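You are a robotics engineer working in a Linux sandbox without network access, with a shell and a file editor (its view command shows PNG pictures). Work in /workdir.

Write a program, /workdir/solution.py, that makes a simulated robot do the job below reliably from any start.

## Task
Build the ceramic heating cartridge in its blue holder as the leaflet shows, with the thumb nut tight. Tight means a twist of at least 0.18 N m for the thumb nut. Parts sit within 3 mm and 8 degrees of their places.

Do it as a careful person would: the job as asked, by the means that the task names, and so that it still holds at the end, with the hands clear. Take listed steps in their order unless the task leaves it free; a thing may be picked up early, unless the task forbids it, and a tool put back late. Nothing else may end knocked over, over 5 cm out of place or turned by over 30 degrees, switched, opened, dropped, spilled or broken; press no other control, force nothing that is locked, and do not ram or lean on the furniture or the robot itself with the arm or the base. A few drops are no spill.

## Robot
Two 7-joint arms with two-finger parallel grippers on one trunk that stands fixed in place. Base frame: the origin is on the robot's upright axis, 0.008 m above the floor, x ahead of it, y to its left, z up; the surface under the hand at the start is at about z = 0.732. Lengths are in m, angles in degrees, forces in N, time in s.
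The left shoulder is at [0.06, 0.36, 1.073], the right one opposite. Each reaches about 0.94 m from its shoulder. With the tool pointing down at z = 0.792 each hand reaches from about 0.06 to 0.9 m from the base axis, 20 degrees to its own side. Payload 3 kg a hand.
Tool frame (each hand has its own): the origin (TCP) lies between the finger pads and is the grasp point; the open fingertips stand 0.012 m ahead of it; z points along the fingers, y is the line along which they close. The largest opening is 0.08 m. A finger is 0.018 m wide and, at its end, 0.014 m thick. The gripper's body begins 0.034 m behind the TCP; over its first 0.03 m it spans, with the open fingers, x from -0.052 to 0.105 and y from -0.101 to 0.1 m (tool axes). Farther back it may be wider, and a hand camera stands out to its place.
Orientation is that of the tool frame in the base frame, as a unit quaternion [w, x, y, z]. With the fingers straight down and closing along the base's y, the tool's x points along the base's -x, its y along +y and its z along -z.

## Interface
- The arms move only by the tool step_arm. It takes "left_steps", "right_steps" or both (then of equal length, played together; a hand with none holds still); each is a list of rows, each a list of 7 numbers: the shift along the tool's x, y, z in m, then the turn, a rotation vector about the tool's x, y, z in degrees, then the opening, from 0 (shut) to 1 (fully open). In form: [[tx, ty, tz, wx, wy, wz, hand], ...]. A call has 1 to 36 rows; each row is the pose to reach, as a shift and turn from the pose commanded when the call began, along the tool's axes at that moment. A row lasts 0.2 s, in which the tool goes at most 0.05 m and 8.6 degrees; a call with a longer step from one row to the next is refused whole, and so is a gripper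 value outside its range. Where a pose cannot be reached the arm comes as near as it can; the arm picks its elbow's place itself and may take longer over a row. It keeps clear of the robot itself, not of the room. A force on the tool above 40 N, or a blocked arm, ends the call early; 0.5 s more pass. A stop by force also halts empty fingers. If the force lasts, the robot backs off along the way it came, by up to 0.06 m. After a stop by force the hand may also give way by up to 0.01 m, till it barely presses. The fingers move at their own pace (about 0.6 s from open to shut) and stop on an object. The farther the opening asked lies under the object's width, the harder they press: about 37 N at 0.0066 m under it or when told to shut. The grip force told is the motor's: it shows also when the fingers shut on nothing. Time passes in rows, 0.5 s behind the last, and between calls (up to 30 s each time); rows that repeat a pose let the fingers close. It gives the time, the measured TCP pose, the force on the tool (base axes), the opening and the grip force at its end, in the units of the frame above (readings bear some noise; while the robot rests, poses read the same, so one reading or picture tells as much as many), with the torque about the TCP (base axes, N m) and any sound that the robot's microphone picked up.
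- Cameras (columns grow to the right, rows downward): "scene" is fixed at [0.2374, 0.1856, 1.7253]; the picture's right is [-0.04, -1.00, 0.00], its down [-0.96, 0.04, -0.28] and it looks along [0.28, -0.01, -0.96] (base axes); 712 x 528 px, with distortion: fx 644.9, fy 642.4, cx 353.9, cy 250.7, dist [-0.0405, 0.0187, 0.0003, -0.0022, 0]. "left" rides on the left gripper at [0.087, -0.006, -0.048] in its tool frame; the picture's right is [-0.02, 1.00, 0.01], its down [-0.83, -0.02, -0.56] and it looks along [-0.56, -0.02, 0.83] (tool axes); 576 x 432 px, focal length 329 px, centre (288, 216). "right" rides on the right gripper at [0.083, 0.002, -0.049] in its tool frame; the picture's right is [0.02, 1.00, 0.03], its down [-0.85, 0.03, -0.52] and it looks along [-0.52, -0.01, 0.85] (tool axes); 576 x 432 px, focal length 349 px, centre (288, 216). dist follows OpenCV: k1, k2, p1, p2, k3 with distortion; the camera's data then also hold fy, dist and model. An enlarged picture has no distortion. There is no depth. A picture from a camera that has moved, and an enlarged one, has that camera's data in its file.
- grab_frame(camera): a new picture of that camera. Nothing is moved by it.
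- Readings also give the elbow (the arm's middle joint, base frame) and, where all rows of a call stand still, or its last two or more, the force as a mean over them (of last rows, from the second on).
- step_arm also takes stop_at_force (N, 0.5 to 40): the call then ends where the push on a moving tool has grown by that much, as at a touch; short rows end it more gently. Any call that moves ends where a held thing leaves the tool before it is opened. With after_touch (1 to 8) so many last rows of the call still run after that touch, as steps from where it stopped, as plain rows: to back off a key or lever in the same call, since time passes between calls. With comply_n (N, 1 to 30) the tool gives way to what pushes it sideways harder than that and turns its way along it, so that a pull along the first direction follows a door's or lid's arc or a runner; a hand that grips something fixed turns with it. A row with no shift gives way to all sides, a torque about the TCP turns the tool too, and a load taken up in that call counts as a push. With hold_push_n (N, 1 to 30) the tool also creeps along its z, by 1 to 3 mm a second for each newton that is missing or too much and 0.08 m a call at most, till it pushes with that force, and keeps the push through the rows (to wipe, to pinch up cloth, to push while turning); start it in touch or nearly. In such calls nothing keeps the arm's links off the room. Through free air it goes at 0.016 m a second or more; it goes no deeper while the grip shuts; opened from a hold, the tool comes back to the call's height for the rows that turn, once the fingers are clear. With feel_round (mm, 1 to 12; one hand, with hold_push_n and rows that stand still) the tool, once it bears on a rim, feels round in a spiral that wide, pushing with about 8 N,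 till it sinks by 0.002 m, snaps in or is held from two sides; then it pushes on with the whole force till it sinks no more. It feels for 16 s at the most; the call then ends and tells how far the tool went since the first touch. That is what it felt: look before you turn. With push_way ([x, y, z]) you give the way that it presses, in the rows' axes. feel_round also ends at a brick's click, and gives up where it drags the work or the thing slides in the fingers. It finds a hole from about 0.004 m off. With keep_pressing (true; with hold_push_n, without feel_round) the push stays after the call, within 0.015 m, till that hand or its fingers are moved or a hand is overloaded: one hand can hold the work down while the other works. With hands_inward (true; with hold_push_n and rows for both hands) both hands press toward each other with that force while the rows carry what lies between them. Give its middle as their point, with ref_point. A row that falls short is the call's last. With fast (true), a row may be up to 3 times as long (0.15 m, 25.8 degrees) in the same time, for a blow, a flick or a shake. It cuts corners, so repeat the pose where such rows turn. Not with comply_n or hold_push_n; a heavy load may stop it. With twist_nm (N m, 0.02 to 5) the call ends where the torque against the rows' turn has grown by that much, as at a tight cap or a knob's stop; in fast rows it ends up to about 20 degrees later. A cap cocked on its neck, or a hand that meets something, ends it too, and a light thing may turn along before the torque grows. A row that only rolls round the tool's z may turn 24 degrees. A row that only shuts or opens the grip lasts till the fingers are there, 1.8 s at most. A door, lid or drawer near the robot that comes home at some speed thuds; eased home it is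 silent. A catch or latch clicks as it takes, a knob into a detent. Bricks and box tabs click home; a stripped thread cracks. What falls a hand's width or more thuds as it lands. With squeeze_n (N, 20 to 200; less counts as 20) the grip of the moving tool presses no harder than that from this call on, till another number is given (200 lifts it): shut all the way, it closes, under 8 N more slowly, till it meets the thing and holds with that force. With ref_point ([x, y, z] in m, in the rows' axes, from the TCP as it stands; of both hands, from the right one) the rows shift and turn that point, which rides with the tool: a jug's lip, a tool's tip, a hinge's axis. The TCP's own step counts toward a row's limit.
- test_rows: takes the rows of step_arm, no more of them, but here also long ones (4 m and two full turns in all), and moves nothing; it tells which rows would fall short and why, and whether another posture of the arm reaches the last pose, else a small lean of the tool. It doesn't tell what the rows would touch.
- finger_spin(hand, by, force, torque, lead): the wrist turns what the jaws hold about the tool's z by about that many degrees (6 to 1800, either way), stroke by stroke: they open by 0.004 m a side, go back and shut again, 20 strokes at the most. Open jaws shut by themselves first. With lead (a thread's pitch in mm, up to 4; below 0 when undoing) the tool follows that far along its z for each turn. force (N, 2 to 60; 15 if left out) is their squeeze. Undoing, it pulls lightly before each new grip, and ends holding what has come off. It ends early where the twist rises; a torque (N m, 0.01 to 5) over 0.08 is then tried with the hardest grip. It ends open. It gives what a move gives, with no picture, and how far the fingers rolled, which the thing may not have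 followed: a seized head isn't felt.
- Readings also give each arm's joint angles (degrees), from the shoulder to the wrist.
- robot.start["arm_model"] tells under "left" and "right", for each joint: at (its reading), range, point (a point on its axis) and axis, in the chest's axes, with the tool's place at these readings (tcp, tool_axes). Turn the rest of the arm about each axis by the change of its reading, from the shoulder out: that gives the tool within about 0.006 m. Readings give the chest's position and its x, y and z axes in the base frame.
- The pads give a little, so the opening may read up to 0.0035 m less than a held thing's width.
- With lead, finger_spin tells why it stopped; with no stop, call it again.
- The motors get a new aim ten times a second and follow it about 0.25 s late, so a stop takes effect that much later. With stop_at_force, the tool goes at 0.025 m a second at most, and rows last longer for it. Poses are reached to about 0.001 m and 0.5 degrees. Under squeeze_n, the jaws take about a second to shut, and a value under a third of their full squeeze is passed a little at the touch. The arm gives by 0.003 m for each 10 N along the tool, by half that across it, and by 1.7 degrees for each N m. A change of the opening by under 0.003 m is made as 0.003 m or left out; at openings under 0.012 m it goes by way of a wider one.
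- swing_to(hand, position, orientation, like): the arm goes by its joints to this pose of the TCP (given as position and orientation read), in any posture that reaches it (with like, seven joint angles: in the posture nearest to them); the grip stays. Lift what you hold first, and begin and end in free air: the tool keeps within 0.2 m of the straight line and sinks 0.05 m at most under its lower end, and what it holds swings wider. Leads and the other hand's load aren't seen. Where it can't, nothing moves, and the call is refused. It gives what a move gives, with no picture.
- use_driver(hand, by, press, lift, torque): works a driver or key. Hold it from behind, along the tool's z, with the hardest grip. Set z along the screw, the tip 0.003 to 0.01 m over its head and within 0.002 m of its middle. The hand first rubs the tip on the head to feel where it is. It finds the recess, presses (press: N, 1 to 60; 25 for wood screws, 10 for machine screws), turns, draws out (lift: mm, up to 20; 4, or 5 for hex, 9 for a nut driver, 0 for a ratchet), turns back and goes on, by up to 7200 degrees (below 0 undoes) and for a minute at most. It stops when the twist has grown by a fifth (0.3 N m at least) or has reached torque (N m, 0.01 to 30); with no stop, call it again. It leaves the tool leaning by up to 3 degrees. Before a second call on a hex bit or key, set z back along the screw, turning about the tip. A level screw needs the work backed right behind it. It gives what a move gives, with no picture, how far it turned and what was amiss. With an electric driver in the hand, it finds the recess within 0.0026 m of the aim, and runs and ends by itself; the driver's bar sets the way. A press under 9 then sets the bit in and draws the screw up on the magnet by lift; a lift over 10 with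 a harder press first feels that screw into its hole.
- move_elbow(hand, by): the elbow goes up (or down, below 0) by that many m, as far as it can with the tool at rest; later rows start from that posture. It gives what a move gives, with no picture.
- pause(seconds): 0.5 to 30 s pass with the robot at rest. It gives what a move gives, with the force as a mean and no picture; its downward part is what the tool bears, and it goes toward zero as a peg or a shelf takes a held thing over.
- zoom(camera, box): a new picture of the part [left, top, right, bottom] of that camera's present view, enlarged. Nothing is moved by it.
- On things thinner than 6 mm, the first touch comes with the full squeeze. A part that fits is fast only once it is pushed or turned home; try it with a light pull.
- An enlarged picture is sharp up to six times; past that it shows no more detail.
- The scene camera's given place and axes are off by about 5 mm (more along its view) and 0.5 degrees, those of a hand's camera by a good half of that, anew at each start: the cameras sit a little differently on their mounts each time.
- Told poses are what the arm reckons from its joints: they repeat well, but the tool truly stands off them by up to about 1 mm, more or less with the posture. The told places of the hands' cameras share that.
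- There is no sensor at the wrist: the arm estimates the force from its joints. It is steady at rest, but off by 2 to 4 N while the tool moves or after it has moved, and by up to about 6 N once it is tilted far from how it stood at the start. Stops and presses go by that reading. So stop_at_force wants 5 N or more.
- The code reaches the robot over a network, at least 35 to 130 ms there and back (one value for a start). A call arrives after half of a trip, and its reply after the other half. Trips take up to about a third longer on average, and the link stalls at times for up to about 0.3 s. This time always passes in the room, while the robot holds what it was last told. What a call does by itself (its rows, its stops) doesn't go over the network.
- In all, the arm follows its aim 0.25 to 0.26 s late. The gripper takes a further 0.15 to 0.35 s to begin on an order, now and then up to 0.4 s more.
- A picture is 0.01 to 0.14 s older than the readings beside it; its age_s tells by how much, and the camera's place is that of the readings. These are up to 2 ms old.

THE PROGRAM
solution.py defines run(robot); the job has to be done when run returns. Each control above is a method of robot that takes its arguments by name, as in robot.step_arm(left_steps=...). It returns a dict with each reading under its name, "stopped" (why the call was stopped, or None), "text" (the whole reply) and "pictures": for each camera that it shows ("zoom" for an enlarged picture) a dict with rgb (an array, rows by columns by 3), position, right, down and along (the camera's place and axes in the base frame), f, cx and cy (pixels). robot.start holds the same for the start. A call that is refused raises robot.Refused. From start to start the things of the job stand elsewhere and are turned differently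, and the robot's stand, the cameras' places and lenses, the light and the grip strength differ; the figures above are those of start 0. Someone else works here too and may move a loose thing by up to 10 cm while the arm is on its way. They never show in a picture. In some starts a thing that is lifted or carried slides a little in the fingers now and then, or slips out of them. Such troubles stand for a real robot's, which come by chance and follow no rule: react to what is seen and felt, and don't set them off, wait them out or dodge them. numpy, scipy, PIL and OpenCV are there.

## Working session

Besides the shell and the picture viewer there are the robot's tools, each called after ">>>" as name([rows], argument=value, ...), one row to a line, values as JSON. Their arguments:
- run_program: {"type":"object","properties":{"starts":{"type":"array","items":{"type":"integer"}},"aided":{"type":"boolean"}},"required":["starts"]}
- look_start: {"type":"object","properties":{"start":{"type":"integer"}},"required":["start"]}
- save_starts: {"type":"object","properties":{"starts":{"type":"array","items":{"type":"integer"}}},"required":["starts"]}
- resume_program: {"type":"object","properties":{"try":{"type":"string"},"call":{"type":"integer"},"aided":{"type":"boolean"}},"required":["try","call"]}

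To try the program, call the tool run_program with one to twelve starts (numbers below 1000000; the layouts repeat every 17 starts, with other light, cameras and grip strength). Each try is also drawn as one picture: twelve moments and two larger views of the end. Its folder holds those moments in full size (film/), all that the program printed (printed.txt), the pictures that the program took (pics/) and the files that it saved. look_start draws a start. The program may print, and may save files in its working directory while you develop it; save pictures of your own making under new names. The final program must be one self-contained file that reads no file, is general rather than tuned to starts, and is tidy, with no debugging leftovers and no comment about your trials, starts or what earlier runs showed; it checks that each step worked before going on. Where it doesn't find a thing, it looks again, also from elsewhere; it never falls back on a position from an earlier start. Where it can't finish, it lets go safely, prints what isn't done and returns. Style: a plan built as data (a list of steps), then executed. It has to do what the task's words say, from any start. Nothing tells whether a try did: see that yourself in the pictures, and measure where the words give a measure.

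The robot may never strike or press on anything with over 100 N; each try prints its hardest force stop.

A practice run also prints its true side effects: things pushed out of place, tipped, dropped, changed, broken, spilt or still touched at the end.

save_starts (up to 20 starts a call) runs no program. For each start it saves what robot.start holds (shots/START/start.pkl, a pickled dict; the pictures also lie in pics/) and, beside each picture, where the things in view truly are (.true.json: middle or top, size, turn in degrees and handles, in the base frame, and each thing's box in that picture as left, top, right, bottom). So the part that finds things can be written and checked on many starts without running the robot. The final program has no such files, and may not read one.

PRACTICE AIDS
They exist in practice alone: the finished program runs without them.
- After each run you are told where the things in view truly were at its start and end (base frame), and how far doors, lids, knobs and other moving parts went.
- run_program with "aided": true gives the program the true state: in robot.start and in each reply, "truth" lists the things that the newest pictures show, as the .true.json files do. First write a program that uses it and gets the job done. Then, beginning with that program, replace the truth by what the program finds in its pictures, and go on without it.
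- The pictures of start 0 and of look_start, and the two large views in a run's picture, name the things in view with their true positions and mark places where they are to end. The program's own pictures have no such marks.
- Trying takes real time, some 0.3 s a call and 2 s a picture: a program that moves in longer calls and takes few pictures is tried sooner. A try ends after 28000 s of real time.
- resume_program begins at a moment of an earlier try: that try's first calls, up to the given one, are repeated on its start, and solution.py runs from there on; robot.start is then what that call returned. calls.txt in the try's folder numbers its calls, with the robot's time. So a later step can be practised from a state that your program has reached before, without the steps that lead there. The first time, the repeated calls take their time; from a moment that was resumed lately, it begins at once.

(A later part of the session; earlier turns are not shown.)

```bash
cd /workdir && cat dev/build.sh && wc -l src/* && dev/build.sh final && wc -l solution.py && cat src/00_head* src/80_plan*
```

```text
#!/bin/bash
cd /workdir; if [ "$1" = final ]; then cat src/*.py > solution.py; else cat src/*.py dev/dbg.py $@ > solution.py; fi; python3 -m py_compile solution.py && wc -l solution.py
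   14 src/00_head.py
  114 src/10_geometry.py
  207 src/20_shapes.py
  190 src/30_vision.py
  143 src/32_finding.py
   74 src/35_body.py
  118 src/40_arm.py
  129 src/45_bench.py
  167 src/50_pilot.py
  128 src/55_survey.py
  141 src/60_grasp.py
  422 src/70_job.py
   52 src/80_plan.py
 1899 total
1899 solution.py
1899 solution.py
"""Builds the ceramic heating cartridge in its blue holder."""
import contextlib
import functools
import itertools
from collections import Counter
from dataclasses import dataclass, replace
from typing import Callable

import cv2
import numpy as np
from scipy.ndimage import binary_fill_holes
from scipy.optimize import least_squares
from scipy.spatial.distance import cdist
from scipy.spatial.transform import Rotation


# ---------------------------------------------------------------- the plan

@dataclass(frozen=True)
class Step:
    title: str
    action: Callable
    arguments: tuple = ()
    check: Callable = None


STACK = (SPACER, SPACER, SEGMENT, SEGMENT, SEGMENT, SEGMENT, END_PIECE, WASHER, NUT)
PLAN = [
    Step("find the holder", Job.find_holder),
    Step("survey the bench", Job.survey),
    Step("find the parts", Job.find_parts),
    Step("calibrate the camera from close by", Job.sharpen_sight),
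    Step("seat the terminal head in the holder", Job.seat_head, check=Job.check_top_part),
    *(Step(f"put a {shape.name} on the rod", Job.thread, (shape,), Job.check_top_part) for shape in STACK),
    Step("screw the thumb nut tight", Job.tighten_nut, check=Job.check_nut),
    Step("take the hands away", Job.stand_clear),
]
ATTEMPTS = 4


def carry_out(job, step, refusal):
    """Does a step and checks it, trying again after a setback. Tells whether it worked."""
    for attempt in range(ATTEMPTS):
        try:
            if attempt:
                job.recover()
            step.action(job, *step.arguments)
            if step.check:
                step.check(job)
            return True
        except (Setback, DeadEnd, refusal, ValueError, cv2.error) as trouble:
            print(f"Trouble with '{step.title}': {trouble}")
            if isinstance(trouble, DeadEnd):
                break
    return False


def run(robot):
    job = Job(robot, [HEAD, *STACK])
    for number, step in enumerate(PLAN):
        if not carry_out(job, step, robot.Refused):
            with contextlib.suppress(Setback, DeadEnd, robot.Refused):
                job.recover()
            print("Not done:", "; ".join(step.title for step in PLAN[number:]))
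            return
        print("Done:", step.title)
```

```bash
cd /workdir && cat src/70_job*
```

```text
# ---------------------------------------------------------------- the job

class Job:
    """The steps of the job and their checks. The left arm builds; the right one fetches."""

    def __init__(self, robot, parts):
        self.bench, readings = Bench(parts), dict(robot.start)
        self.arm, self.helper = (Worker(robot, side, readings, self.bench) for side in ("left", "right"))
        self.arm.partner, self.helper.partner = self.helper, self.arm

    # -- getting ready

    def find_holder(self):
        arm, bench = self.arm, self.bench
        self.helper.glide(self.helper.home, SURVEY_HEIGHT)
        arm.set_opening(arm.FULL_OPENING)
        for x, aside in ((500, -140), (500, -20), (520, -280), (420, -140), (600, -140), (500, -420)):
            arm.glide(np.array([x, arm.linkage.shoulder[1] + aside, SURVEY_HEIGHT, 0, 12]), SURVEY_HEIGHT)
            score, pose, scale = find_holder(arm.look())
            if score > 0.52:
                bench.holder, bench.scale = pose, scale
                return
        raise Setback("the blue holder is not in sight")

    def survey(self):
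        arm, bench = self.arm, self.bench
        arm.travel(arm.vantage(bench.holder.p, SURVEY_HEIGHT, 0, 12))
        views = [arm.look(), *panorama(arm, bench.holder.p, bearing(bench.left) + np.arange(0, 360, 60)),
                 *panorama(arm, bench.holder.p - bench.left * 160 + bench.front * 80,
                           bearing(bench.left) - np.array([130, 190]))]
        self.map_bench(views)
        before = arm.mount_error
        bench.holder, scale = calibrate(arm, HOLDER, bench.holder, SURVEY_HEIGHT - 40, SURVEY_HEIGHT + 20)
        bench.set_level(bench.holder.p[2], scale)
        for view in views:
            view.pose = view.pose @ before.inverse() @ arm.mount_error
        self.map_bench(views)

    def map_bench(self, views):
        bench = self.bench
        bench.left_edge = find_bench_edge(views, bench.holder.p, bench.left) or 300.0
        bench.front_edge = find_bench_edge(views, bench.holder.p, bench.front) or bench.UNSEEN_EDGE
        bench.fixtures = find_fixtures(views, bench)

    def find_parts(self):
        look_around(self.arm)
        absent = self.bench.missing()
        if absent:
            raise Setback("not in sight: " + ", ".join(shape.name for shape in absent))

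    def sharpen_sight(self):
        """Calibrates the camera once more, from close by, on the ceramic piece that stands most free."""
        arm, bench = self.arm, self.bench
        tall = bench.obstacles()[bench.obstacles()[:, 2] > bench.height + 60]

        def room(thing):
            return min(apart(tall, thing.pose.p).min(), bench.from_wall(thing.pose.p) - 100,
                       820 - apart(thing.pose.p, arm.linkage.shoulder)) - 40 * thing.shape.grooves

        thing = max((thing for thing in bench.loose if thing.shape in CERAMICS and thing.upright), key=room)
        try:
            thing.pose, scale = calibrate(arm, thing.shape, thing.pose, bench.height + 85, bench.height + 150)
        except Setback:
            look_around(arm, thing.pose.p)
            raise
        bench.set_level(thing.pose.p[2], scale)

    # -- handling

    def take(self, shape, goal, **terms):
        """Picks up a part of this kind so that it can be brought to a goal; returns its pose there."""
        arm, bench = self.arm, self.bench
        plan = functools.partial(plan_transfer, arm, goal=goal, **terms)
        arm.berth = arm.WIDE_BERTH
        for _ in range(10):
            if bench.unsettled is not None or not bench.all_of(shape):
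                place, bench.unsettled = bench.unsettled, None
                look_around(arm, place)
            things = bench.all_of(shape)
            if not things:
                raise Setback(f"no {shape.name} is in sight")
            arm.relax()
            transfer = plan(things)
            if transfer is None and self.move_one_of(things):
                continue
            transfer = transfer or plan(things, most_fall=ROD_TOP)
            if transfer is None:
                self.make_room(things[0])
            elif transfer := self.pick_up(arm, transfer, plan):
                return transfer.arrival
        raise Setback(f"the {shape.name} could not be picked up")

    def make_room(self, thing):
        """For a thing that neither hand can get at: first lets the arm pass closer, then moves a neighbour away."""
        if self.arm.berth > self.arm.NARROW_BERTH:
            self.arm.berth = self.arm.NARROW_BERTH
        elif not self.move_one_of([other for other in self.bench.loose if 0 < apart(other.middle, thing.middle) < 80]):
            raise Setback(f"neither hand can get at the {thing.shape.name}")

    def pick_up(self, arm, transfer, plan):
        """Hovers over a thing, looks again, takes it and lifts it. Returns the transfer as made, or None."""
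        bench, thing = self.bench, transfer.thing
        shape = thing.shape
        arm.opening = approach_opening(shape, bench.scale)
        for _ in range(3):
            bench.grasps_tried = np.vstack([bench.grasps_tried, transfer.grasp])
            arm.travel(hover_stance(arm, thing, transfer.grasp))
            expected = thing.pose
            if not self.confirm(arm, thing) or thing.shape is not shape:
                if bench.missing():
                    look_around(arm, expected.p)
                return None
            grasp = transfer.grasp + np.append(thing.pose.p - expected.p, [0, 0])
            room = arm.room_for_hand(grasp[None], arm.opening, bench.obstacles(but=thing.pose.p))[0]
            turned = max(abs(wrap(thing.pose.yaw - expected.yaw, 180)), abs(thing.pose.tilt - expected.tilt))
            if apart(thing.pose.p, expected.p) < 6 and turned < 6 and room > 1.5:
                break
            transfer = plan([thing])
            if transfer is None:
                return None
        else:
            return None
        if arm.move(Pose.of(grasp + RISE * 24), 12) or arm.move(Pose.of(grasp), 5, stop_at_force=8):
            if arm.pose.p[2] > grasp[2] + 2:
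                raise Setback(f"the fingers met something beside the {shape.name}")
        arm.set_opening(0)
        arm.load, arm.grip = thing, arm.pose.inverse() @ thing.pose
        bench.loose.remove(thing)
        if thing.upright:
            self.check_grip(arm, ON_TABLE)
        arm.move(arm.aim.shifted(UP * HOVER), 12)
        self.check_load(arm)
        return transfer

    def confirm(self, arm, thing):
        """Looks at a thing from close by, and at what stands round it."""
        bench = self.bench
        scan(arm, arm.look(), thing.pose.p)
        if thing not in bench.loose:
            return False
        if thing.shape is HEAD:
            block = measure(arm, HEAD_BLOCK, thing.pose, ON_TABLE, 10, range(-45, 45, 5))[0]
            guesses = [block, block.turned(UP * 90)]
            pose, support = best_fit(head_views(arm, block), HEAD, guesses, bench.scale, ON_TABLE)
        elif thing.upright:
            pose, support = measure(arm, thing.shape, thing.pose, ON_TABLE, 3)
        else:
            pose, support = measure(arm, thing.shape.fallen, thing.pose, FALLEN, 0)
        thing.pose = bench.grounded(thing.shape, pose)
        if support < 0.4 or abs(pose.p[2] - thing.pose.p[2]) > 2.5:
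            bench.loose.remove(thing)
        return thing in bench.loose

    def check_load(self, arm):
        shape = arm.load.shape
        if arm.width < (1.2 * ROD_RADIUS if shape is HEAD else 1.5 * shape.radius):
            self.bench.fallen.add(shape)
            arm.load, self.bench.unsettled = None, self.bench.under(arm.pose.p)
            raise Setback(f"the {shape.name} is not in the fingers")

    def check_grip(self, arm, freedom=FREE):
        """Sees how the thing lies in the fingers; once off the bench, it may have slid down in them."""
        self.check_load(arm)
        shape = arm.load.shape
        if arm.in_sight(shape, arm.grip) < LEAST_SIGHT:
            return
        slides = np.arange(0, min(shape.height, 25) if freedom is FREE else 1, 4)
        if shape is HEAD:
            pose, support = measure_head(arm, arm.held, freedom, -slides)
        else:
            pose, support = measure(arm, shape, arm.held, freedom, 10, lifts=-slides[:4])
        if support < 0.45:
            raise Setback(f"the {shape.name} does not lie in the fingers as it should")
        arm.grip = arm.pose.inverse() @ pose

    def put_down(self, arm, pose):
        """Stands the held thing on the bench."""
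        thing, stance = arm.load, (pose @ arm.grip.inverse()).stance
        arm.travel(stance + RISE * HOVER)
        self.check_load(arm)
        arm.move(Pose.of(stance + RISE * 12), 12)
        arm.move(Pose.of(stance - RISE * 1.5), 2, stop_at_force=6)
        if not thing.upright:
            self.bench.unsettled = self.bench.under(pose.p)
        thing.pose = pose
        self.bench.loose.append(thing)
        self.let_go(arm)
        arm.move(arm.aim.shifted(UP * HOVER), 12)

    def let_go(self, arm):
        arm.set_opening(approach_opening(arm.load.shape, self.bench.scale))
        arm.load = None

    def move_one_of(self, things):
        """Moves one of the things to a handy place, tipping it up if it has fallen; tells whether there is a way."""
        for arm in (self.arm, self.helper):
            if arm is self.helper:
                self.arm.travel(self.arm.home)
            for place in free_places(self.bench, {arm, self.arm})[:6]:
                plan = functools.partial(plan_transfer, arm, goal=Pose(place))
                transfer = plan(things)
                if transfer is None:
                    continue
                if not arm.calibrated:
                    thing = transfer.thing
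                    if thing.upright:
                        calibrate(arm, thing.shape, thing.pose, self.bench.height + 100, self.bench.height + 160)
                    else:
                        calibrate(arm, HOLDER, self.bench.holder, SURVEY_HEIGHT - 40, SURVEY_HEIGHT + 20)
                    transfer = plan([thing])
                if transfer := transfer and self.pick_up(arm, transfer, plan):
                    self.put_down(arm, transfer.arrival)
                self.helper.travel(self.helper.home)
                return True
        return False

    def bring(self, pose, pace, **options):
        """Moves the held thing straight to a pose."""
        return self.arm.move(pose @ self.arm.grip.inverse(), pace, **options)

    def lower(self, pose, pace):
        """Lowers the held thing till it bears on something; tells whether it got to the pose."""
        at_rest = self.arm.force[2]
        for _ in range(4):
            height = self.arm.pose.p[2]
            if not self.bring(pose, pace, stop_at_force=6):
                return True
            if self.arm.force[2] > at_rest + 5 or height - self.arm.pose.p[2] < 2.5:
                break
        return False

    # -- building

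    def seat_head(self):
        arm, bench = self.arm, self.bench
        seat = self.take(HEAD, bench.holder.shifted(UP * POCKET_FLOOR * bench.scale), keyed=True)
        self.check_grip(arm)
        over_seat = (seat.shifted(UP * (HOVER - POCKET_FLOOR)) @ arm.grip.inverse()).stance
        arm.travel(over_seat, height=over_seat[2])
        for height in (24, 17):
            self.check_grip(arm)
            holder, support = measure(arm, HOLDER, bench.holder, ON_TABLE, 0)
            seat = aligned((holder if support > 0.25 else bench.holder).at_height(seat.p[2]), arm.held)
            self.bring(seat.shifted(UP * height), 5)
        self.bring(seat.shifted(UP * 14), 3)
        self.lower(seat.shifted(UP * -3), 2)
        if arm.held.p[2] > seat.p[2] + 4:
            raise Setback("the terminal head caught on the pocket's rim")
        self.let_go(arm)
        bench.head = seat
        arm.rise()

    def thread(self, shape):
        """Leads a part down the rod, as far as the hand can follow it, and lets it go."""
        arm, bench = self.arm, self.bench
        self.take_to_rod(shape)
        self.let_go(arm)
        bench.stack.append(shape)
        arm.rise()

    def take_to_rod(self, shape):
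        arm, bench = self.arm, self.bench
        tip = self.take(shape, bench.head.shifted(UP * ROD_TOP * bench.scale), keyed=shape.pin_holes, onto_rod=True)
        arm.travel(sighting_stance((tip @ arm.grip.inverse()).stance, bench), touching=tip.p)
        for _ in range(4):
            self.check_grip(arm)
            self.sight_rod()
            tip = bench.head.shifted(UP * ROD_TOP * bench.scale)
            tip = aligned(tip, arm.held) if shape.pin_holes else Pose(tip.p, rotation(UP * arm.held.yaw))
            for height in (12, 6, 2):
                self.bring(tip.shifted(UP * height), 10)
            depth = min(guided_depth(arm.grip, bench.scale), bench.bare_rod + 1)
            if self.lower(tip.shifted(UP * -6), 2):
                self.lower(tip.shifted(UP * -depth), 3)
            reached = tip.p[2] - arm.held.p[2]
            if reached > (4 if shape is NUT else min(depth - 4, (ROD_TOP - PIN_TOP) * bench.scale + 7)):
                return
            arm.move(arm.aim.at_height(bench.travel_height - 6), 5)
            arm.move(Pose.of(sighting_stance((tip @ arm.grip.inverse()).stance, bench)), 12)
        raise Setback(f"the {shape.name} would not go down the rod")

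    def sight_rod(self):
        arm, bench = self.arm, self.bench
        shape = replace(ROD_TIP, foot=max(ROD_TIP.foot, bench.stack_top / bench.scale + 1))
        view = arm.look(bench.head.place(np.outer([ROD_TIP.foot + 5, ROD_TOP], UP) * bench.scale), 16)
        guess = search(view, shape, bench.head, bench.scale, 3, grid=0.25)
        pose, support = fit([view], shape, guess, bench.scale, UPRIGHT)
        if support > 0.3:
            bench.head = pose.at_height(bench.head.p[2])

    def find_top_part(self, raised=0.0):
        """The pose of the part last put on, if it is seen in its place or at most so far above it."""
        arm, bench = self.arm, self.bench
        shape, place = bench.built()[-1]
        face = place.place(UP * shape.face * bench.scale)
        others = [arm.vantage(face, bench.travel_height, 72 * number, 20 * (number % 2)) for number in range(5)]
        for _ in itertools.chain([arm.pose], arm.tour(others)):
            pose, support = (measure_head(arm, place, FREE) if shape is HEAD
                             else measure(arm, shape, place, LEVEL, 2, lifts=np.arange(0, raised + 1, 3)))
            if support > 0.42 and apart(pose.p, place.p) < 3.5 and -3 < pose.p[2] - place.p[2] < raised + 2.5:
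                return pose
        return None

    def check_top_part(self):
        bench = self.bench
        shape = bench.built()[-1][0]
        if self.find_top_part(NUT_TRAVEL * (shape is NUT)):
            return
        if shape is HEAD:
            bench.head = None
        else:
            bench.stack.pop()
        bench.fallen.add(shape)
        look_around(self.arm, bench.holder.p)
        if shape in bench.missing():
            raise DeadEnd(f"the {shape.name} is seen neither in its place nor on the bench")
        raise Setback(f"the {shape.name} has come down beside its place")

    def reach_for_nut(self):
        """Brings the open fingers round the nut, with the wrist in the middle of its range."""
        arm, bench = self.arm, self.bench
        arm.rise()
        arm.relax()
        nut = self.find_top_part(NUT_TRAVEL)
        if nut is None:
            raise Setback("the thumb nut is not seen on the rod")
        arm.opening = approach_opening(NUT, bench.scale)
        height = max(nut.p[2] - bench.head.p[2] + NUT.height * bench.scale, bench.stack_top) - 1
        grasp = np.array([*bench.head.place(UP * height), arm.easy_yaw, 0])
        arm.travel(grasp + RISE * 20, touching=nut.p)
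        if arm.move(Pose.of(grasp), 5, stop_at_force=8) and arm.pose.p[2] > grasp[2] + 2:
            raise Setback("the fingers met something beside the thumb nut")

    def run_nut_down(self):
        arm = self.arm
        for _ in range(5):
            self.reach_for_nut()
            reply = arm.call("finger_spin", hand=arm.side, by=1080, lead=THREAD_PITCH, torque=PROOF_TORQUE)
            arm.set_opening(arm.opening)
            arm.glide(np.array([*arm.pose.at_height(self.bench.travel_height).p, arm.easy_yaw, 0]))
            if reply["stopped"] and self.find_top_part():
                return
        raise Setback("the thumb nut does not run down")

    def tighten_nut(self):
        """Runs the nut down, then wrings it with the hardest grip till it is well tight or the fingers slip."""
        arm = self.arm
        self.run_nut_down()
        self.reach_for_nut()
        start, opening = arm.aim, arm.opening
        idle, proofs = list(arm.twists(start)), 0
        for _ in range(6):
            arm.move(start)
            arm.set_opening(0)
            felt, withstood = [], 0.0
            for twist, offset in zip(arm.twists(start), idle):
                felt.append(twist - offset)
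                withstood = max(withstood, sum(felt[-3:]) / 3)
                if withstood > FINAL_TORQUE:
                    break
            arm.set_opening(opening)
            proofs += withstood > PROOF_TORQUE
            if withstood > FINAL_TORQUE or proofs == 3:
                print(f"The thumb nut withstands {withstood:.2f} N m.")
                return arm.rise()
        raise Setback("the thumb nut does not get tight")

    def check_nut(self):
        if not self.find_top_part():
            raise Setback("the thumb nut is not seen down on the washer")

    def stand_clear(self):
        for arm in (self.helper, self.arm):
            arm.travel(arm.home)

    def recover(self):
        """Frees the hands after a setback, and trusts no earlier sighting of the loose parts."""
        for thing in self.bench.loose:
            thing.looks = 1
        for arm in (self.helper, self.arm):
            if arm.load:
                arm.set_opening(0)
                with contextlib.suppress(Setback):
                    self.check_load(arm)
            if not arm.load and arm.width < 30:
                arm.set_opening(40)
            arm.rise()
            if arm.load:
                self.put_aside(arm)
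            if arm is self.helper and self.bench.holder:
                arm.travel(arm.home)

    def put_aside(self, arm):
        for place, turn in itertools.product(free_places(self.bench, {arm, self.arm}), (0, 90, -90, 180)):
            axes = rotation(UP * turn) @ righted(arm.held, arm.pose.stance)
            pose = resting(arm.load.shape, place, axes, self.bench.scale)
            stance = (pose @ arm.grip.inverse()).stance
            if arm.rehearse([(stance[None], approach_opening(arm.load.shape, self.bench.scale), None)])[0] > arm.MARGIN:
                return self.put_down(arm, pose)
        raise DeadEnd(f"there is no place to put the {arm.load.shape.name} down")


def head_views(arm, pose):
    scale = arm.bench.scale
    return [arm.look(pose.place(UP * 20), 60), arm.look(pose.place(np.outer([135, 195], UP) * scale), 18)]


def measure_head(arm, pose, freedom, lifts=(0,)):
    """The pose of the terminal head, which may have shifted or swung about its tip, and the share that fits."""
    views, scale, guesses = head_views(arm, pose), arm.bench.scale, [pose]
    for lifted in (pose.shifted(UP * lift) for lift in lifts):
        shifted = search(views[0], HEAD_BLOCK, lifted, scale, 24, range(-40, 41, 5), 1.0)
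        tip = lifted.place(UP * ROD_TOP * scale)
        guesses += [shifted, shifted.turned(np.degrees(np.cross(unit(lifted.p - tip), unit(shifted.p - tip))))]
    return best_fit(views, HEAD, guesses, scale, freedom, 2.5)


def aligned(goal, pose):
    """The goal, or the goal turned by half a turn, whichever is nearer to a pose."""
    return goal if abs(wrap(goal.yaw - pose.yaw)) < 90 else goal.turned(UP * 180)
```

```bash
cd /workdir && cat src/50_pilot* src/60_grasp*
```

```text
# ---------------------------------------------------------------- moving over the bench

class Worker(Arm):
    """An arm that knows the bench and thinks its moves through before it makes them."""

    MARGIN = 3.0
    WIDE_BERTH, NARROW_BERTH = 8.0, -4.0  # for the links, on top of the margins that tall obstacles are given

    def __init__(self, robot, side, readings, bench):
        super().__init__(robot, side, readings)
        chest = Pose(np.array(readings["chest position"]) * 1000, np.array(readings["chest axes"]).T)
        self.linkage = Linkage(readings["arm_model"][side], chest, side)
        self.bench, self.partner = bench, None
        self.load = self.grip = None  # the thing in the fingers, and its pose in the tool frame
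        self.calibrated, self.berth = False, self.WIDE_BERTH

    @property
    def home(self):
        """Where the arm waits, out of its partner's way."""
        shoulder = Pose(self.linkage.shoulder).at_height(BENCH_HEIGHT + 360).p
        if self.side == "right":
            return np.array([*(shoulder + [390, -90, 0]), 20, 0])
        inward = max(230 - self.bench.from_wall(shoulder), 0)
        return np.array([*(shoulder - self.bench.front * 440 - self.bench.left * inward), -45, 0])

    @property
    def held(self):
        return self.pose @ self.grip

    @property
    def easy_yaw(self):
        """The yaw at which the wrist would stand in the middle of its range."""
        return self.pose.yaw + self.linkage.roll_sense * (self.linkage.limits[:, 6].mean() - self.joints[6])

    def in_sight(self, shape, grip):
        """The share of a held part's outline that lies above the lower edge of this hand's picture."""
        outline = shape.outline(grip.local(self.mount.p) / self.bench.scale)[:, :3] * self.bench.scale
        _, down, ahead = self.mount.local(grip.place(outline)).T
        return np.mean(self.lens["cy"] + self.lens["f"] * down / ahead < len(self.lens["rgb"]) - 2)

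    def bulk(self):
        links = balls(self.linkage.links(self.joints[None])[0], Linkage.LINK_RADII + 25)
        return np.vstack([links, balls([self.pose.place(UP * -70)], 150)])

    def raised(self, stances, height):
        """The stances lifted to a height, and drawn in a little where the arm is stretched far."""
        lift, inward = np.maximum(height - stances[:, 2:3], 0), self.linkage.shoulder[:2] - stances[:, :2]
        slant = np.clip((np.linalg.norm(inward, axis=1, keepdims=True) - 700) / 400, 0, 0.2)
        return np.c_[stances[:, :2] + unit(inward) * slant * lift, stances[:, 2:]] + RISE * lift

    def route(self, joints, start, goal, height):
        """The corners of the ways up, across and down, turning as the wrist's range allows."""
        shoulder = self.linkage.shoulder[:2]
        swing = wrap(bearing(goal[:, :2] - shoulder) - bearing(start[:, :2] - shoulder))
        middle = start[:, 3] + swing + self.linkage.roll_sense * (self.linkage.limits[:, 6].mean() - joints[:, 6])
        goal = np.c_[goal[:, :3], middle + wrap(goal[:, 3] - middle), goal[:, 4]]
        straight = ((apart(start, goal) < 12) & (abs(goal - start)[:, 3:].max(axis=1) < 12))[:, None]
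        return [start, *(np.where(straight, start, self.raised(stance, height)) for stance in (start, goal)), goal]

    def room_for_hand(self, stances, opening, obstacles):
        """How far the hand keeps from the obstacles and the wall in each stance."""
        positions, axes, boxes = stances[:, :3], tool_axes(*stances[:, 3:].T), hand_boxes(opening)
        offsets = obstacles[:, :3] - positions[:, None]
        rows, columns = np.nonzero(np.linalg.norm(offsets + 50 * axes[:, None, :, 2], axis=2) < 170 + obstacles[:, 3])
        local = np.einsum("ni,nij->nj", offsets[rows, columns], axes[rows])
        corners = np.vstack([box_corners(*box) for box in boxes])
        room = self.bench.from_wall(positions[:, None] + corners @ axes.swapaxes(1, 2)).min(axis=1)
        np.minimum.at(room, rows, box_gaps(boxes, local) - obstacles[columns, 3])
        return room

    def room_for_links(self, joints, obstacles):
        centres = self.linkage.links(joints)
        tall = obstacles[obstacles[:, 2] > self.bench.height + 70]
        gaps = (cdist(centres.reshape(-1, 3), tall[:, :3]) - tall[:, 3]).min(axis=1).reshape(len(joints), -1)
        gaps = np.min([gaps, self.bench.from_wall(centres), centres[..., 2] - self.bench.height - 20], axis=0)
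        return (gaps - Linkage.LINK_RADII - self.berth).min(axis=1)

    def rehearse(self, stops, height=None):
        """The least room on each of many tours, negative where the arm can't make it.

        A stop is (a stance for each tour, the opening on the way there, a place that may be touched).
        """
        count = len(stops[0][0])
        joints, stance = np.tile(self.joints, (count, 1)), np.tile(self.pose.stance, (count, 1))
        room = np.full(count, 30.0)
        for goal, opening, touching in stops:
            obstacles = np.vstack([self.bench.obstacles(but=touching), self.partner.bulk()])
            for corner in self.route(joints, stance, goal, height or self.bench.travel_height)[1:]:
                steps = int(np.ceil(np.max(abs(corner - stance) / [45, 45, 60, 20, 20]) - 1e-3))
                for stance in np.linspace(stance, corner, steps + 1)[1:]:
                    joints, leeway = self.linkage.follow(joints, stance[:, :3], tool_axes(*stance[:, 3:].T))
                    room = np.min([room, leeway, self.room_for_links(joints, obstacles),
                                   self.room_for_hand(stance, opening, obstacles)], axis=0)
                if room.max() < 0:
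                    return room
        return room

    def leaves_room(self, stops, wanted, touching=None, height=None):
        """Which of many tours leave the wanted room, or as much as the arm has on rising from here."""
        risen = self.raised(self.pose.stance[None], height or self.bench.travel_height) + RISE
        here, room = (self.rehearse([(stop, self.width, touching) for stop in tour], height)
                      for tour in ([risen], stops))
        return room >= np.clip(here[0] - 1, -4, wanted)

    def travel(self, goal, touching=None, height=None):
        """Goes up, across and down to a stance, by way of the home stance if need be."""
        for tour in ([goal], [self.home, goal]):
            if self.leaves_room([stop[None] for stop in tour], 0, touching, height)[0]:
                for stop in tour:
                    self.glide(stop, height)
                return
        raise Setback(f"the {self.side} arm has no free way to {goal[:3].round()}")

    def glide(self, goal, height=None):
        """Follows the route to a stance without asking whether it is free."""
        corners = np.vstack(self.route(self.joints[None], self.aim.stance[None], goal[None],
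                                       height or self.bench.travel_height))
        pace, poses = 25 if self.load else 35, []
        for start, end in zip(corners, corners[1:]):
            rows = max(np.linalg.norm((end - start)[:3]) / pace, np.linalg.norm((end - start)[3:]) / 7)
            poses += [Pose.of(stance) for stance in np.linspace(start, end, int(rows + 1.999))[1:]]
        stopped = self.play(poses)
        if stopped:
            raise Setback(f"the {self.side} arm was stopped on its way: {stopped}")

    def rise(self):
        """Goes up to where the hand clears everything on the bench."""
        if self.pose.p[2] < self.bench.travel_height - 2:
            self.move(Pose.of(self.raised(self.aim.stance[None], self.bench.travel_height)[0]), 12)

    def relax(self):
        """Turns the elbow back up, the raised hand staying put, when it has crept round to one side."""
        if abs(self.joints[2]) < 20:
            return
        self.rise()
        obstacles = np.vstack([self.bench.obstacles(), self.partner.bulk()])
        for _ in range(round(abs(self.joints[2]) / 22)):
            twist = np.clip(self.joints[2], -22, 22)
            joints, leeway = self.linkage.follow(self.joints[None] + [twist, 0, -twist, 0, 0, 0, 0],
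                                                 self.pose.p[None], self.pose.R[None], rounds=8)
            if leeway[0] < 5 or self.room_for_links(joints, obstacles)[0] < 0:
                return
            self.call("swing_to", hand=self.side, position=self.readings[f"{self.side}_position"],
                      orientation=self.readings[f"{self.side}_orientation"], like=joints[0].tolist())

    def vantage(self, point, height, yaw, lean=0.0, off_centre=(0, 0)):
        """The stance at a height from which the camera has a point in view."""
        camera = Pose(R=tool_axes(yaw, lean)) @ self.mount
        sight = camera.R @ [*off_centre, 1]
        return np.array([*(point - camera.p - sight * (point[2] - camera.p[2] - height) / sight[2]), yaw, lean])

    def tour(self, stances):
        """Stops at those of the stances that can be reached, in one sweep of the wrist."""
        stances, count = np.array(stances), len(stances)
        now = np.tile(self.pose.stance, (count, 1))
        turn = self.route(np.tile(self.joints, (count, 1)), now, stances, 0)[-1][:, 3] - now[:, 3]
        for stance in stances[np.argsort(turn if turn.min() + turn.max() > 0 else -turn)]:
            self.relax()
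            if len(self.reachable([stance])):
                self.glide(stance)
                yield stance

    def reachable(self, stances):
        stances = np.array(stances)
        return stances[self.leaves_room([stances], 12)]


# ---------------------------------------------------------------- choosing a grasp

HOVER = 45.0
LEANS, TURNS = (45, 30, 15, 0, -10, -20), (0, -70, 70, -140, 140)
LEAST_LEAN, MOST_LEAN, LEANING_HEIGHT = -25.0, 50.0, 18.0  # what the hand can do so near the bench
GENTLE_FALL = 75.0
LEAST_SIGHT = 0.33


@dataclass
class Transfer:
    """The stance in which a thing is taken, and the pose in which it is to arrive."""
    thing: Thing
    grasp: np.ndarray
    arrival: Pose


def approach_opening(shape, scale):
    return 34.0 if shape is HEAD else 2 * shape.radius * scale + 14


def guided_depth(grip, scale):
    """How far a held part can be led down the rod before the rod or a pin would meet the hand."""
    depths = np.arange(0.0, ROD_TOP)
    ends = np.array([[0, 0, ROD_TOP], [-PIN_OFFSET, 0, PIN_TOP], [PIN_OFFSET, 0, PIN_TOP]]) - UP * ROD_TOP
    gaps = box_gaps(hand_boxes(0)[4:], grip.place(ends * scale + depths[:, None, None] * UP))
    free = np.all(gaps > np.array([ROD_RADIUS, PIN_RADIUS, PIN_RADIUS]) + 2.5, axis=1)
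    return depths[np.argmin(np.append(free, False)) - 1]


def grasps(arm, thing, onto_rod):
    """The stances in which the fingers could take an upright thing.

    For the rod, the camera has to look well down on a washer or nut to see just where its bore is.
    """
    shape, scale, stances = thing.shape, arm.bench.scale, []
    for lean in LEANS[1:] if shape is HEAD else LEANS[:-2] if onto_rod and shape not in CERAMICS else LEANS:
        fingertip = 12 * np.cos(np.radians(lean)) + 9 * abs(np.sin(np.radians(lean)))
        if shape is HEAD:
            height = PIN_TOP * scale + fingertip + 5
        else:
            height = max(shape.height * scale - (4 if shape.pin_holes else 1), fingertip + 1.5)
        cut_off = arm.in_sight(shape, Pose.of([0, 0, height, 0, lean]).inverse()) < 0.6
        offset = 3 if shape in CERAMICS and (lean > 30 or cut_off) else 0
        stances += [[*(thing.pose.p + UP * height + heading(yaw) * offset), yaw, lean] for yaw in range(0, 360, 15)]
    return np.array(stances)


def righting_grasps(thing, bench):
    """The stances in which the fingers could take a fallen thing so as to tip it up."""
    x, y, z = thing.pose.place(thing.shape.middle * bench.scale)
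    yaws = range(0, 360, 15) if thing.pose.tilt > 160 else bearing(thing.pose.R[:, 2]) + np.array([0, 180])
    return np.array([[x, y, max(z, bench.height + LEANING_HEIGHT - 2 * (lean < 45)), yaw, lean]
                     for yaw in yaws for lean in np.linspace(LEAST_LEAN, MOST_LEAN, 7)])


def righted(pose, stance):
    """The axes of a held thing, once the hand has leant as far as it can to bring it upright."""
    hinge, axis, lean = heading(stance[3] + 90), pose.R[:, 2], stance[4]
    needed = np.degrees(np.arctan2(np.cross(axis, UP) @ hinge, axis[2])) if pose.tilt < 160 else -180 * np.sign(lean)
    return rotation(hinge * np.clip(needed, LEAST_LEAN - lean, MOST_LEAN - lean)) @ pose.R


def awkwardness(arm, thing, grasp):
    """What speaks against a grasp: its lean, the wrist's turn, a poor view of the held thing, earlier tries."""
    blind = thing.upright and arm.in_sight(thing.shape, Pose.of(grasp).inverse() @ thing.pose) < LEAST_SIGHT
    return abs(grasp[4]) / 2 + abs(wrap(grasp[3] - arm.pose.yaw)) / 20 + 60 * blind + 25 * arm.bench.tries_like(grasp)


def plan_transfer(arm, things, goal, keyed=False, onto_rod=False, most_fall=GENTLE_FALL):
    """The best way to bring one of the things to a goal pose, or None.

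    A keyed thing has to arrive turned like the goal, give or take half a turn. With onto_rod the
    goal is the rod's tip, and the thing is led down till it has no more than most_fall left to slide.
    """
    bench, best, least_cost = arm.bench, None, np.inf
    for thing in (thing for thing in things if thing.upright or not onto_rod):
        opening, options = approach_opening(thing.shape, bench.scale), []
        stances = grasps(arm, thing, onto_rod) if thing.upright else righting_grasps(thing, bench)
        turns = wrap(goal.yaw - thing.pose.yaw + np.array([0, 180])) if keyed else TURNS[not thing.upright:]
        rooms = arm.room_for_hand(stances, opening, bench.obstacles(but=thing.pose.p))
        for stance in stances[rooms >= arm.MARGIN]:
            grip, depth, fall = Pose.of(stance).inverse() @ thing.pose, 0, 0
            if onto_rod:
                depth = min(guided_depth(grip, bench.scale), bench.bare_rod)
                fall = bench.bare_rod - depth
                if fall > most_fall:
                    continue
            unturned = resting(thing.shape, goal.p, righted(thing.pose, stance), bench.scale)
            cost = max(fall - 40, 0) + 4 * unturned.tilt + awkwardness(arm, thing, stance)
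            for turn in turns:
                arrival = unturned.turned(UP * turn, goal.p)
                end = arrival.shifted(-UP * depth) @ grip.inverse()
                options.append((cost + abs(turn) / 30, stance, arrival, end.stance))
        options.sort(key=lambda option: option[0])
        for first in range(0, len(options), 60):
            costs, starts, arrivals, ends = map(np.array, zip(*options[first:first + 60]))
            if costs[0] >= least_cost - 5:
                break
            over_goal = sighting_stance(ends, bench) if onto_rod else ends + RISE * HOVER
            rooms = arm.rehearse([(starts + RISE * HOVER, opening, None), (starts, opening, thing.pose.p),
                                  (starts + RISE * HOVER, opening, thing.pose.p), (over_goal, opening, thing.pose.p),
                                  (ends, opening, goal.p)])
            costs = np.where(rooms >= arm.MARGIN, costs + 2 * np.maximum(15 - rooms, 0), np.inf)
            if costs.min() < least_cost:
                best, least_cost = Transfer(thing, starts[costs.argmin()], arrivals[costs.argmin()]), costs.min()
    return best


def drawn_back(stance, by):
    """A stance shifted level, away from the camera's side."""
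    return stance + np.insert(heading(stance[..., 3]), [3, 3], 0, axis=-1) * by


def hover_stance(arm, thing, grasp):
    """The stance over a grasp, drawn back if need be, from which the camera has the thing in view."""
    def sight(stance):
        return min(arm.in_sight(thing.shape, Pose.of(stance).inverse() @ thing.pose), 0.9)

    over = grasp + RISE * (HOVER - 2 * min(grasp[4], 0))
    if thing.shape is HEAD or sight(over) == 0.9:
        return over
    return max([over, *arm.reachable([drawn_back(over, by) for by in (12, 24)])], key=sight)


def sighting_stance(stance, bench):
    """The stance over the rod from which the camera sees the tip past the held part."""
    aside = drawn_back(stance, np.clip(stance[..., 4:] * 1.2, 0, 55))
    return aside + RISE * (bench.travel_height - 6 - stance[..., 2:3])


def free_places(bench, arms):
    """Places round the holder to put a thing down, the roomiest and the handiest for these arms first."""
    places = np.vstack([circle(bench.holder.p, radius, 18)[:, :3] for radius in (140, 180, 220)])
    obstacles = bench.obstacles()
    gaps = apart(places[:, None], obstacles) - obstacles[:, 3] - np.clip(obstacles[:, 2] - bench.height - 30, 0, 70)
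    room = np.minimum(gaps.min(axis=1), bench.from_edges(places) - 20)
    strain = np.max([abs(apart(places, arm.linkage.shoulder) - 540) for arm in arms], axis=0)
    return [places[index] for index in np.argsort(strain / 4 - np.minimum(room, 90)) if room[index] > 40]
```

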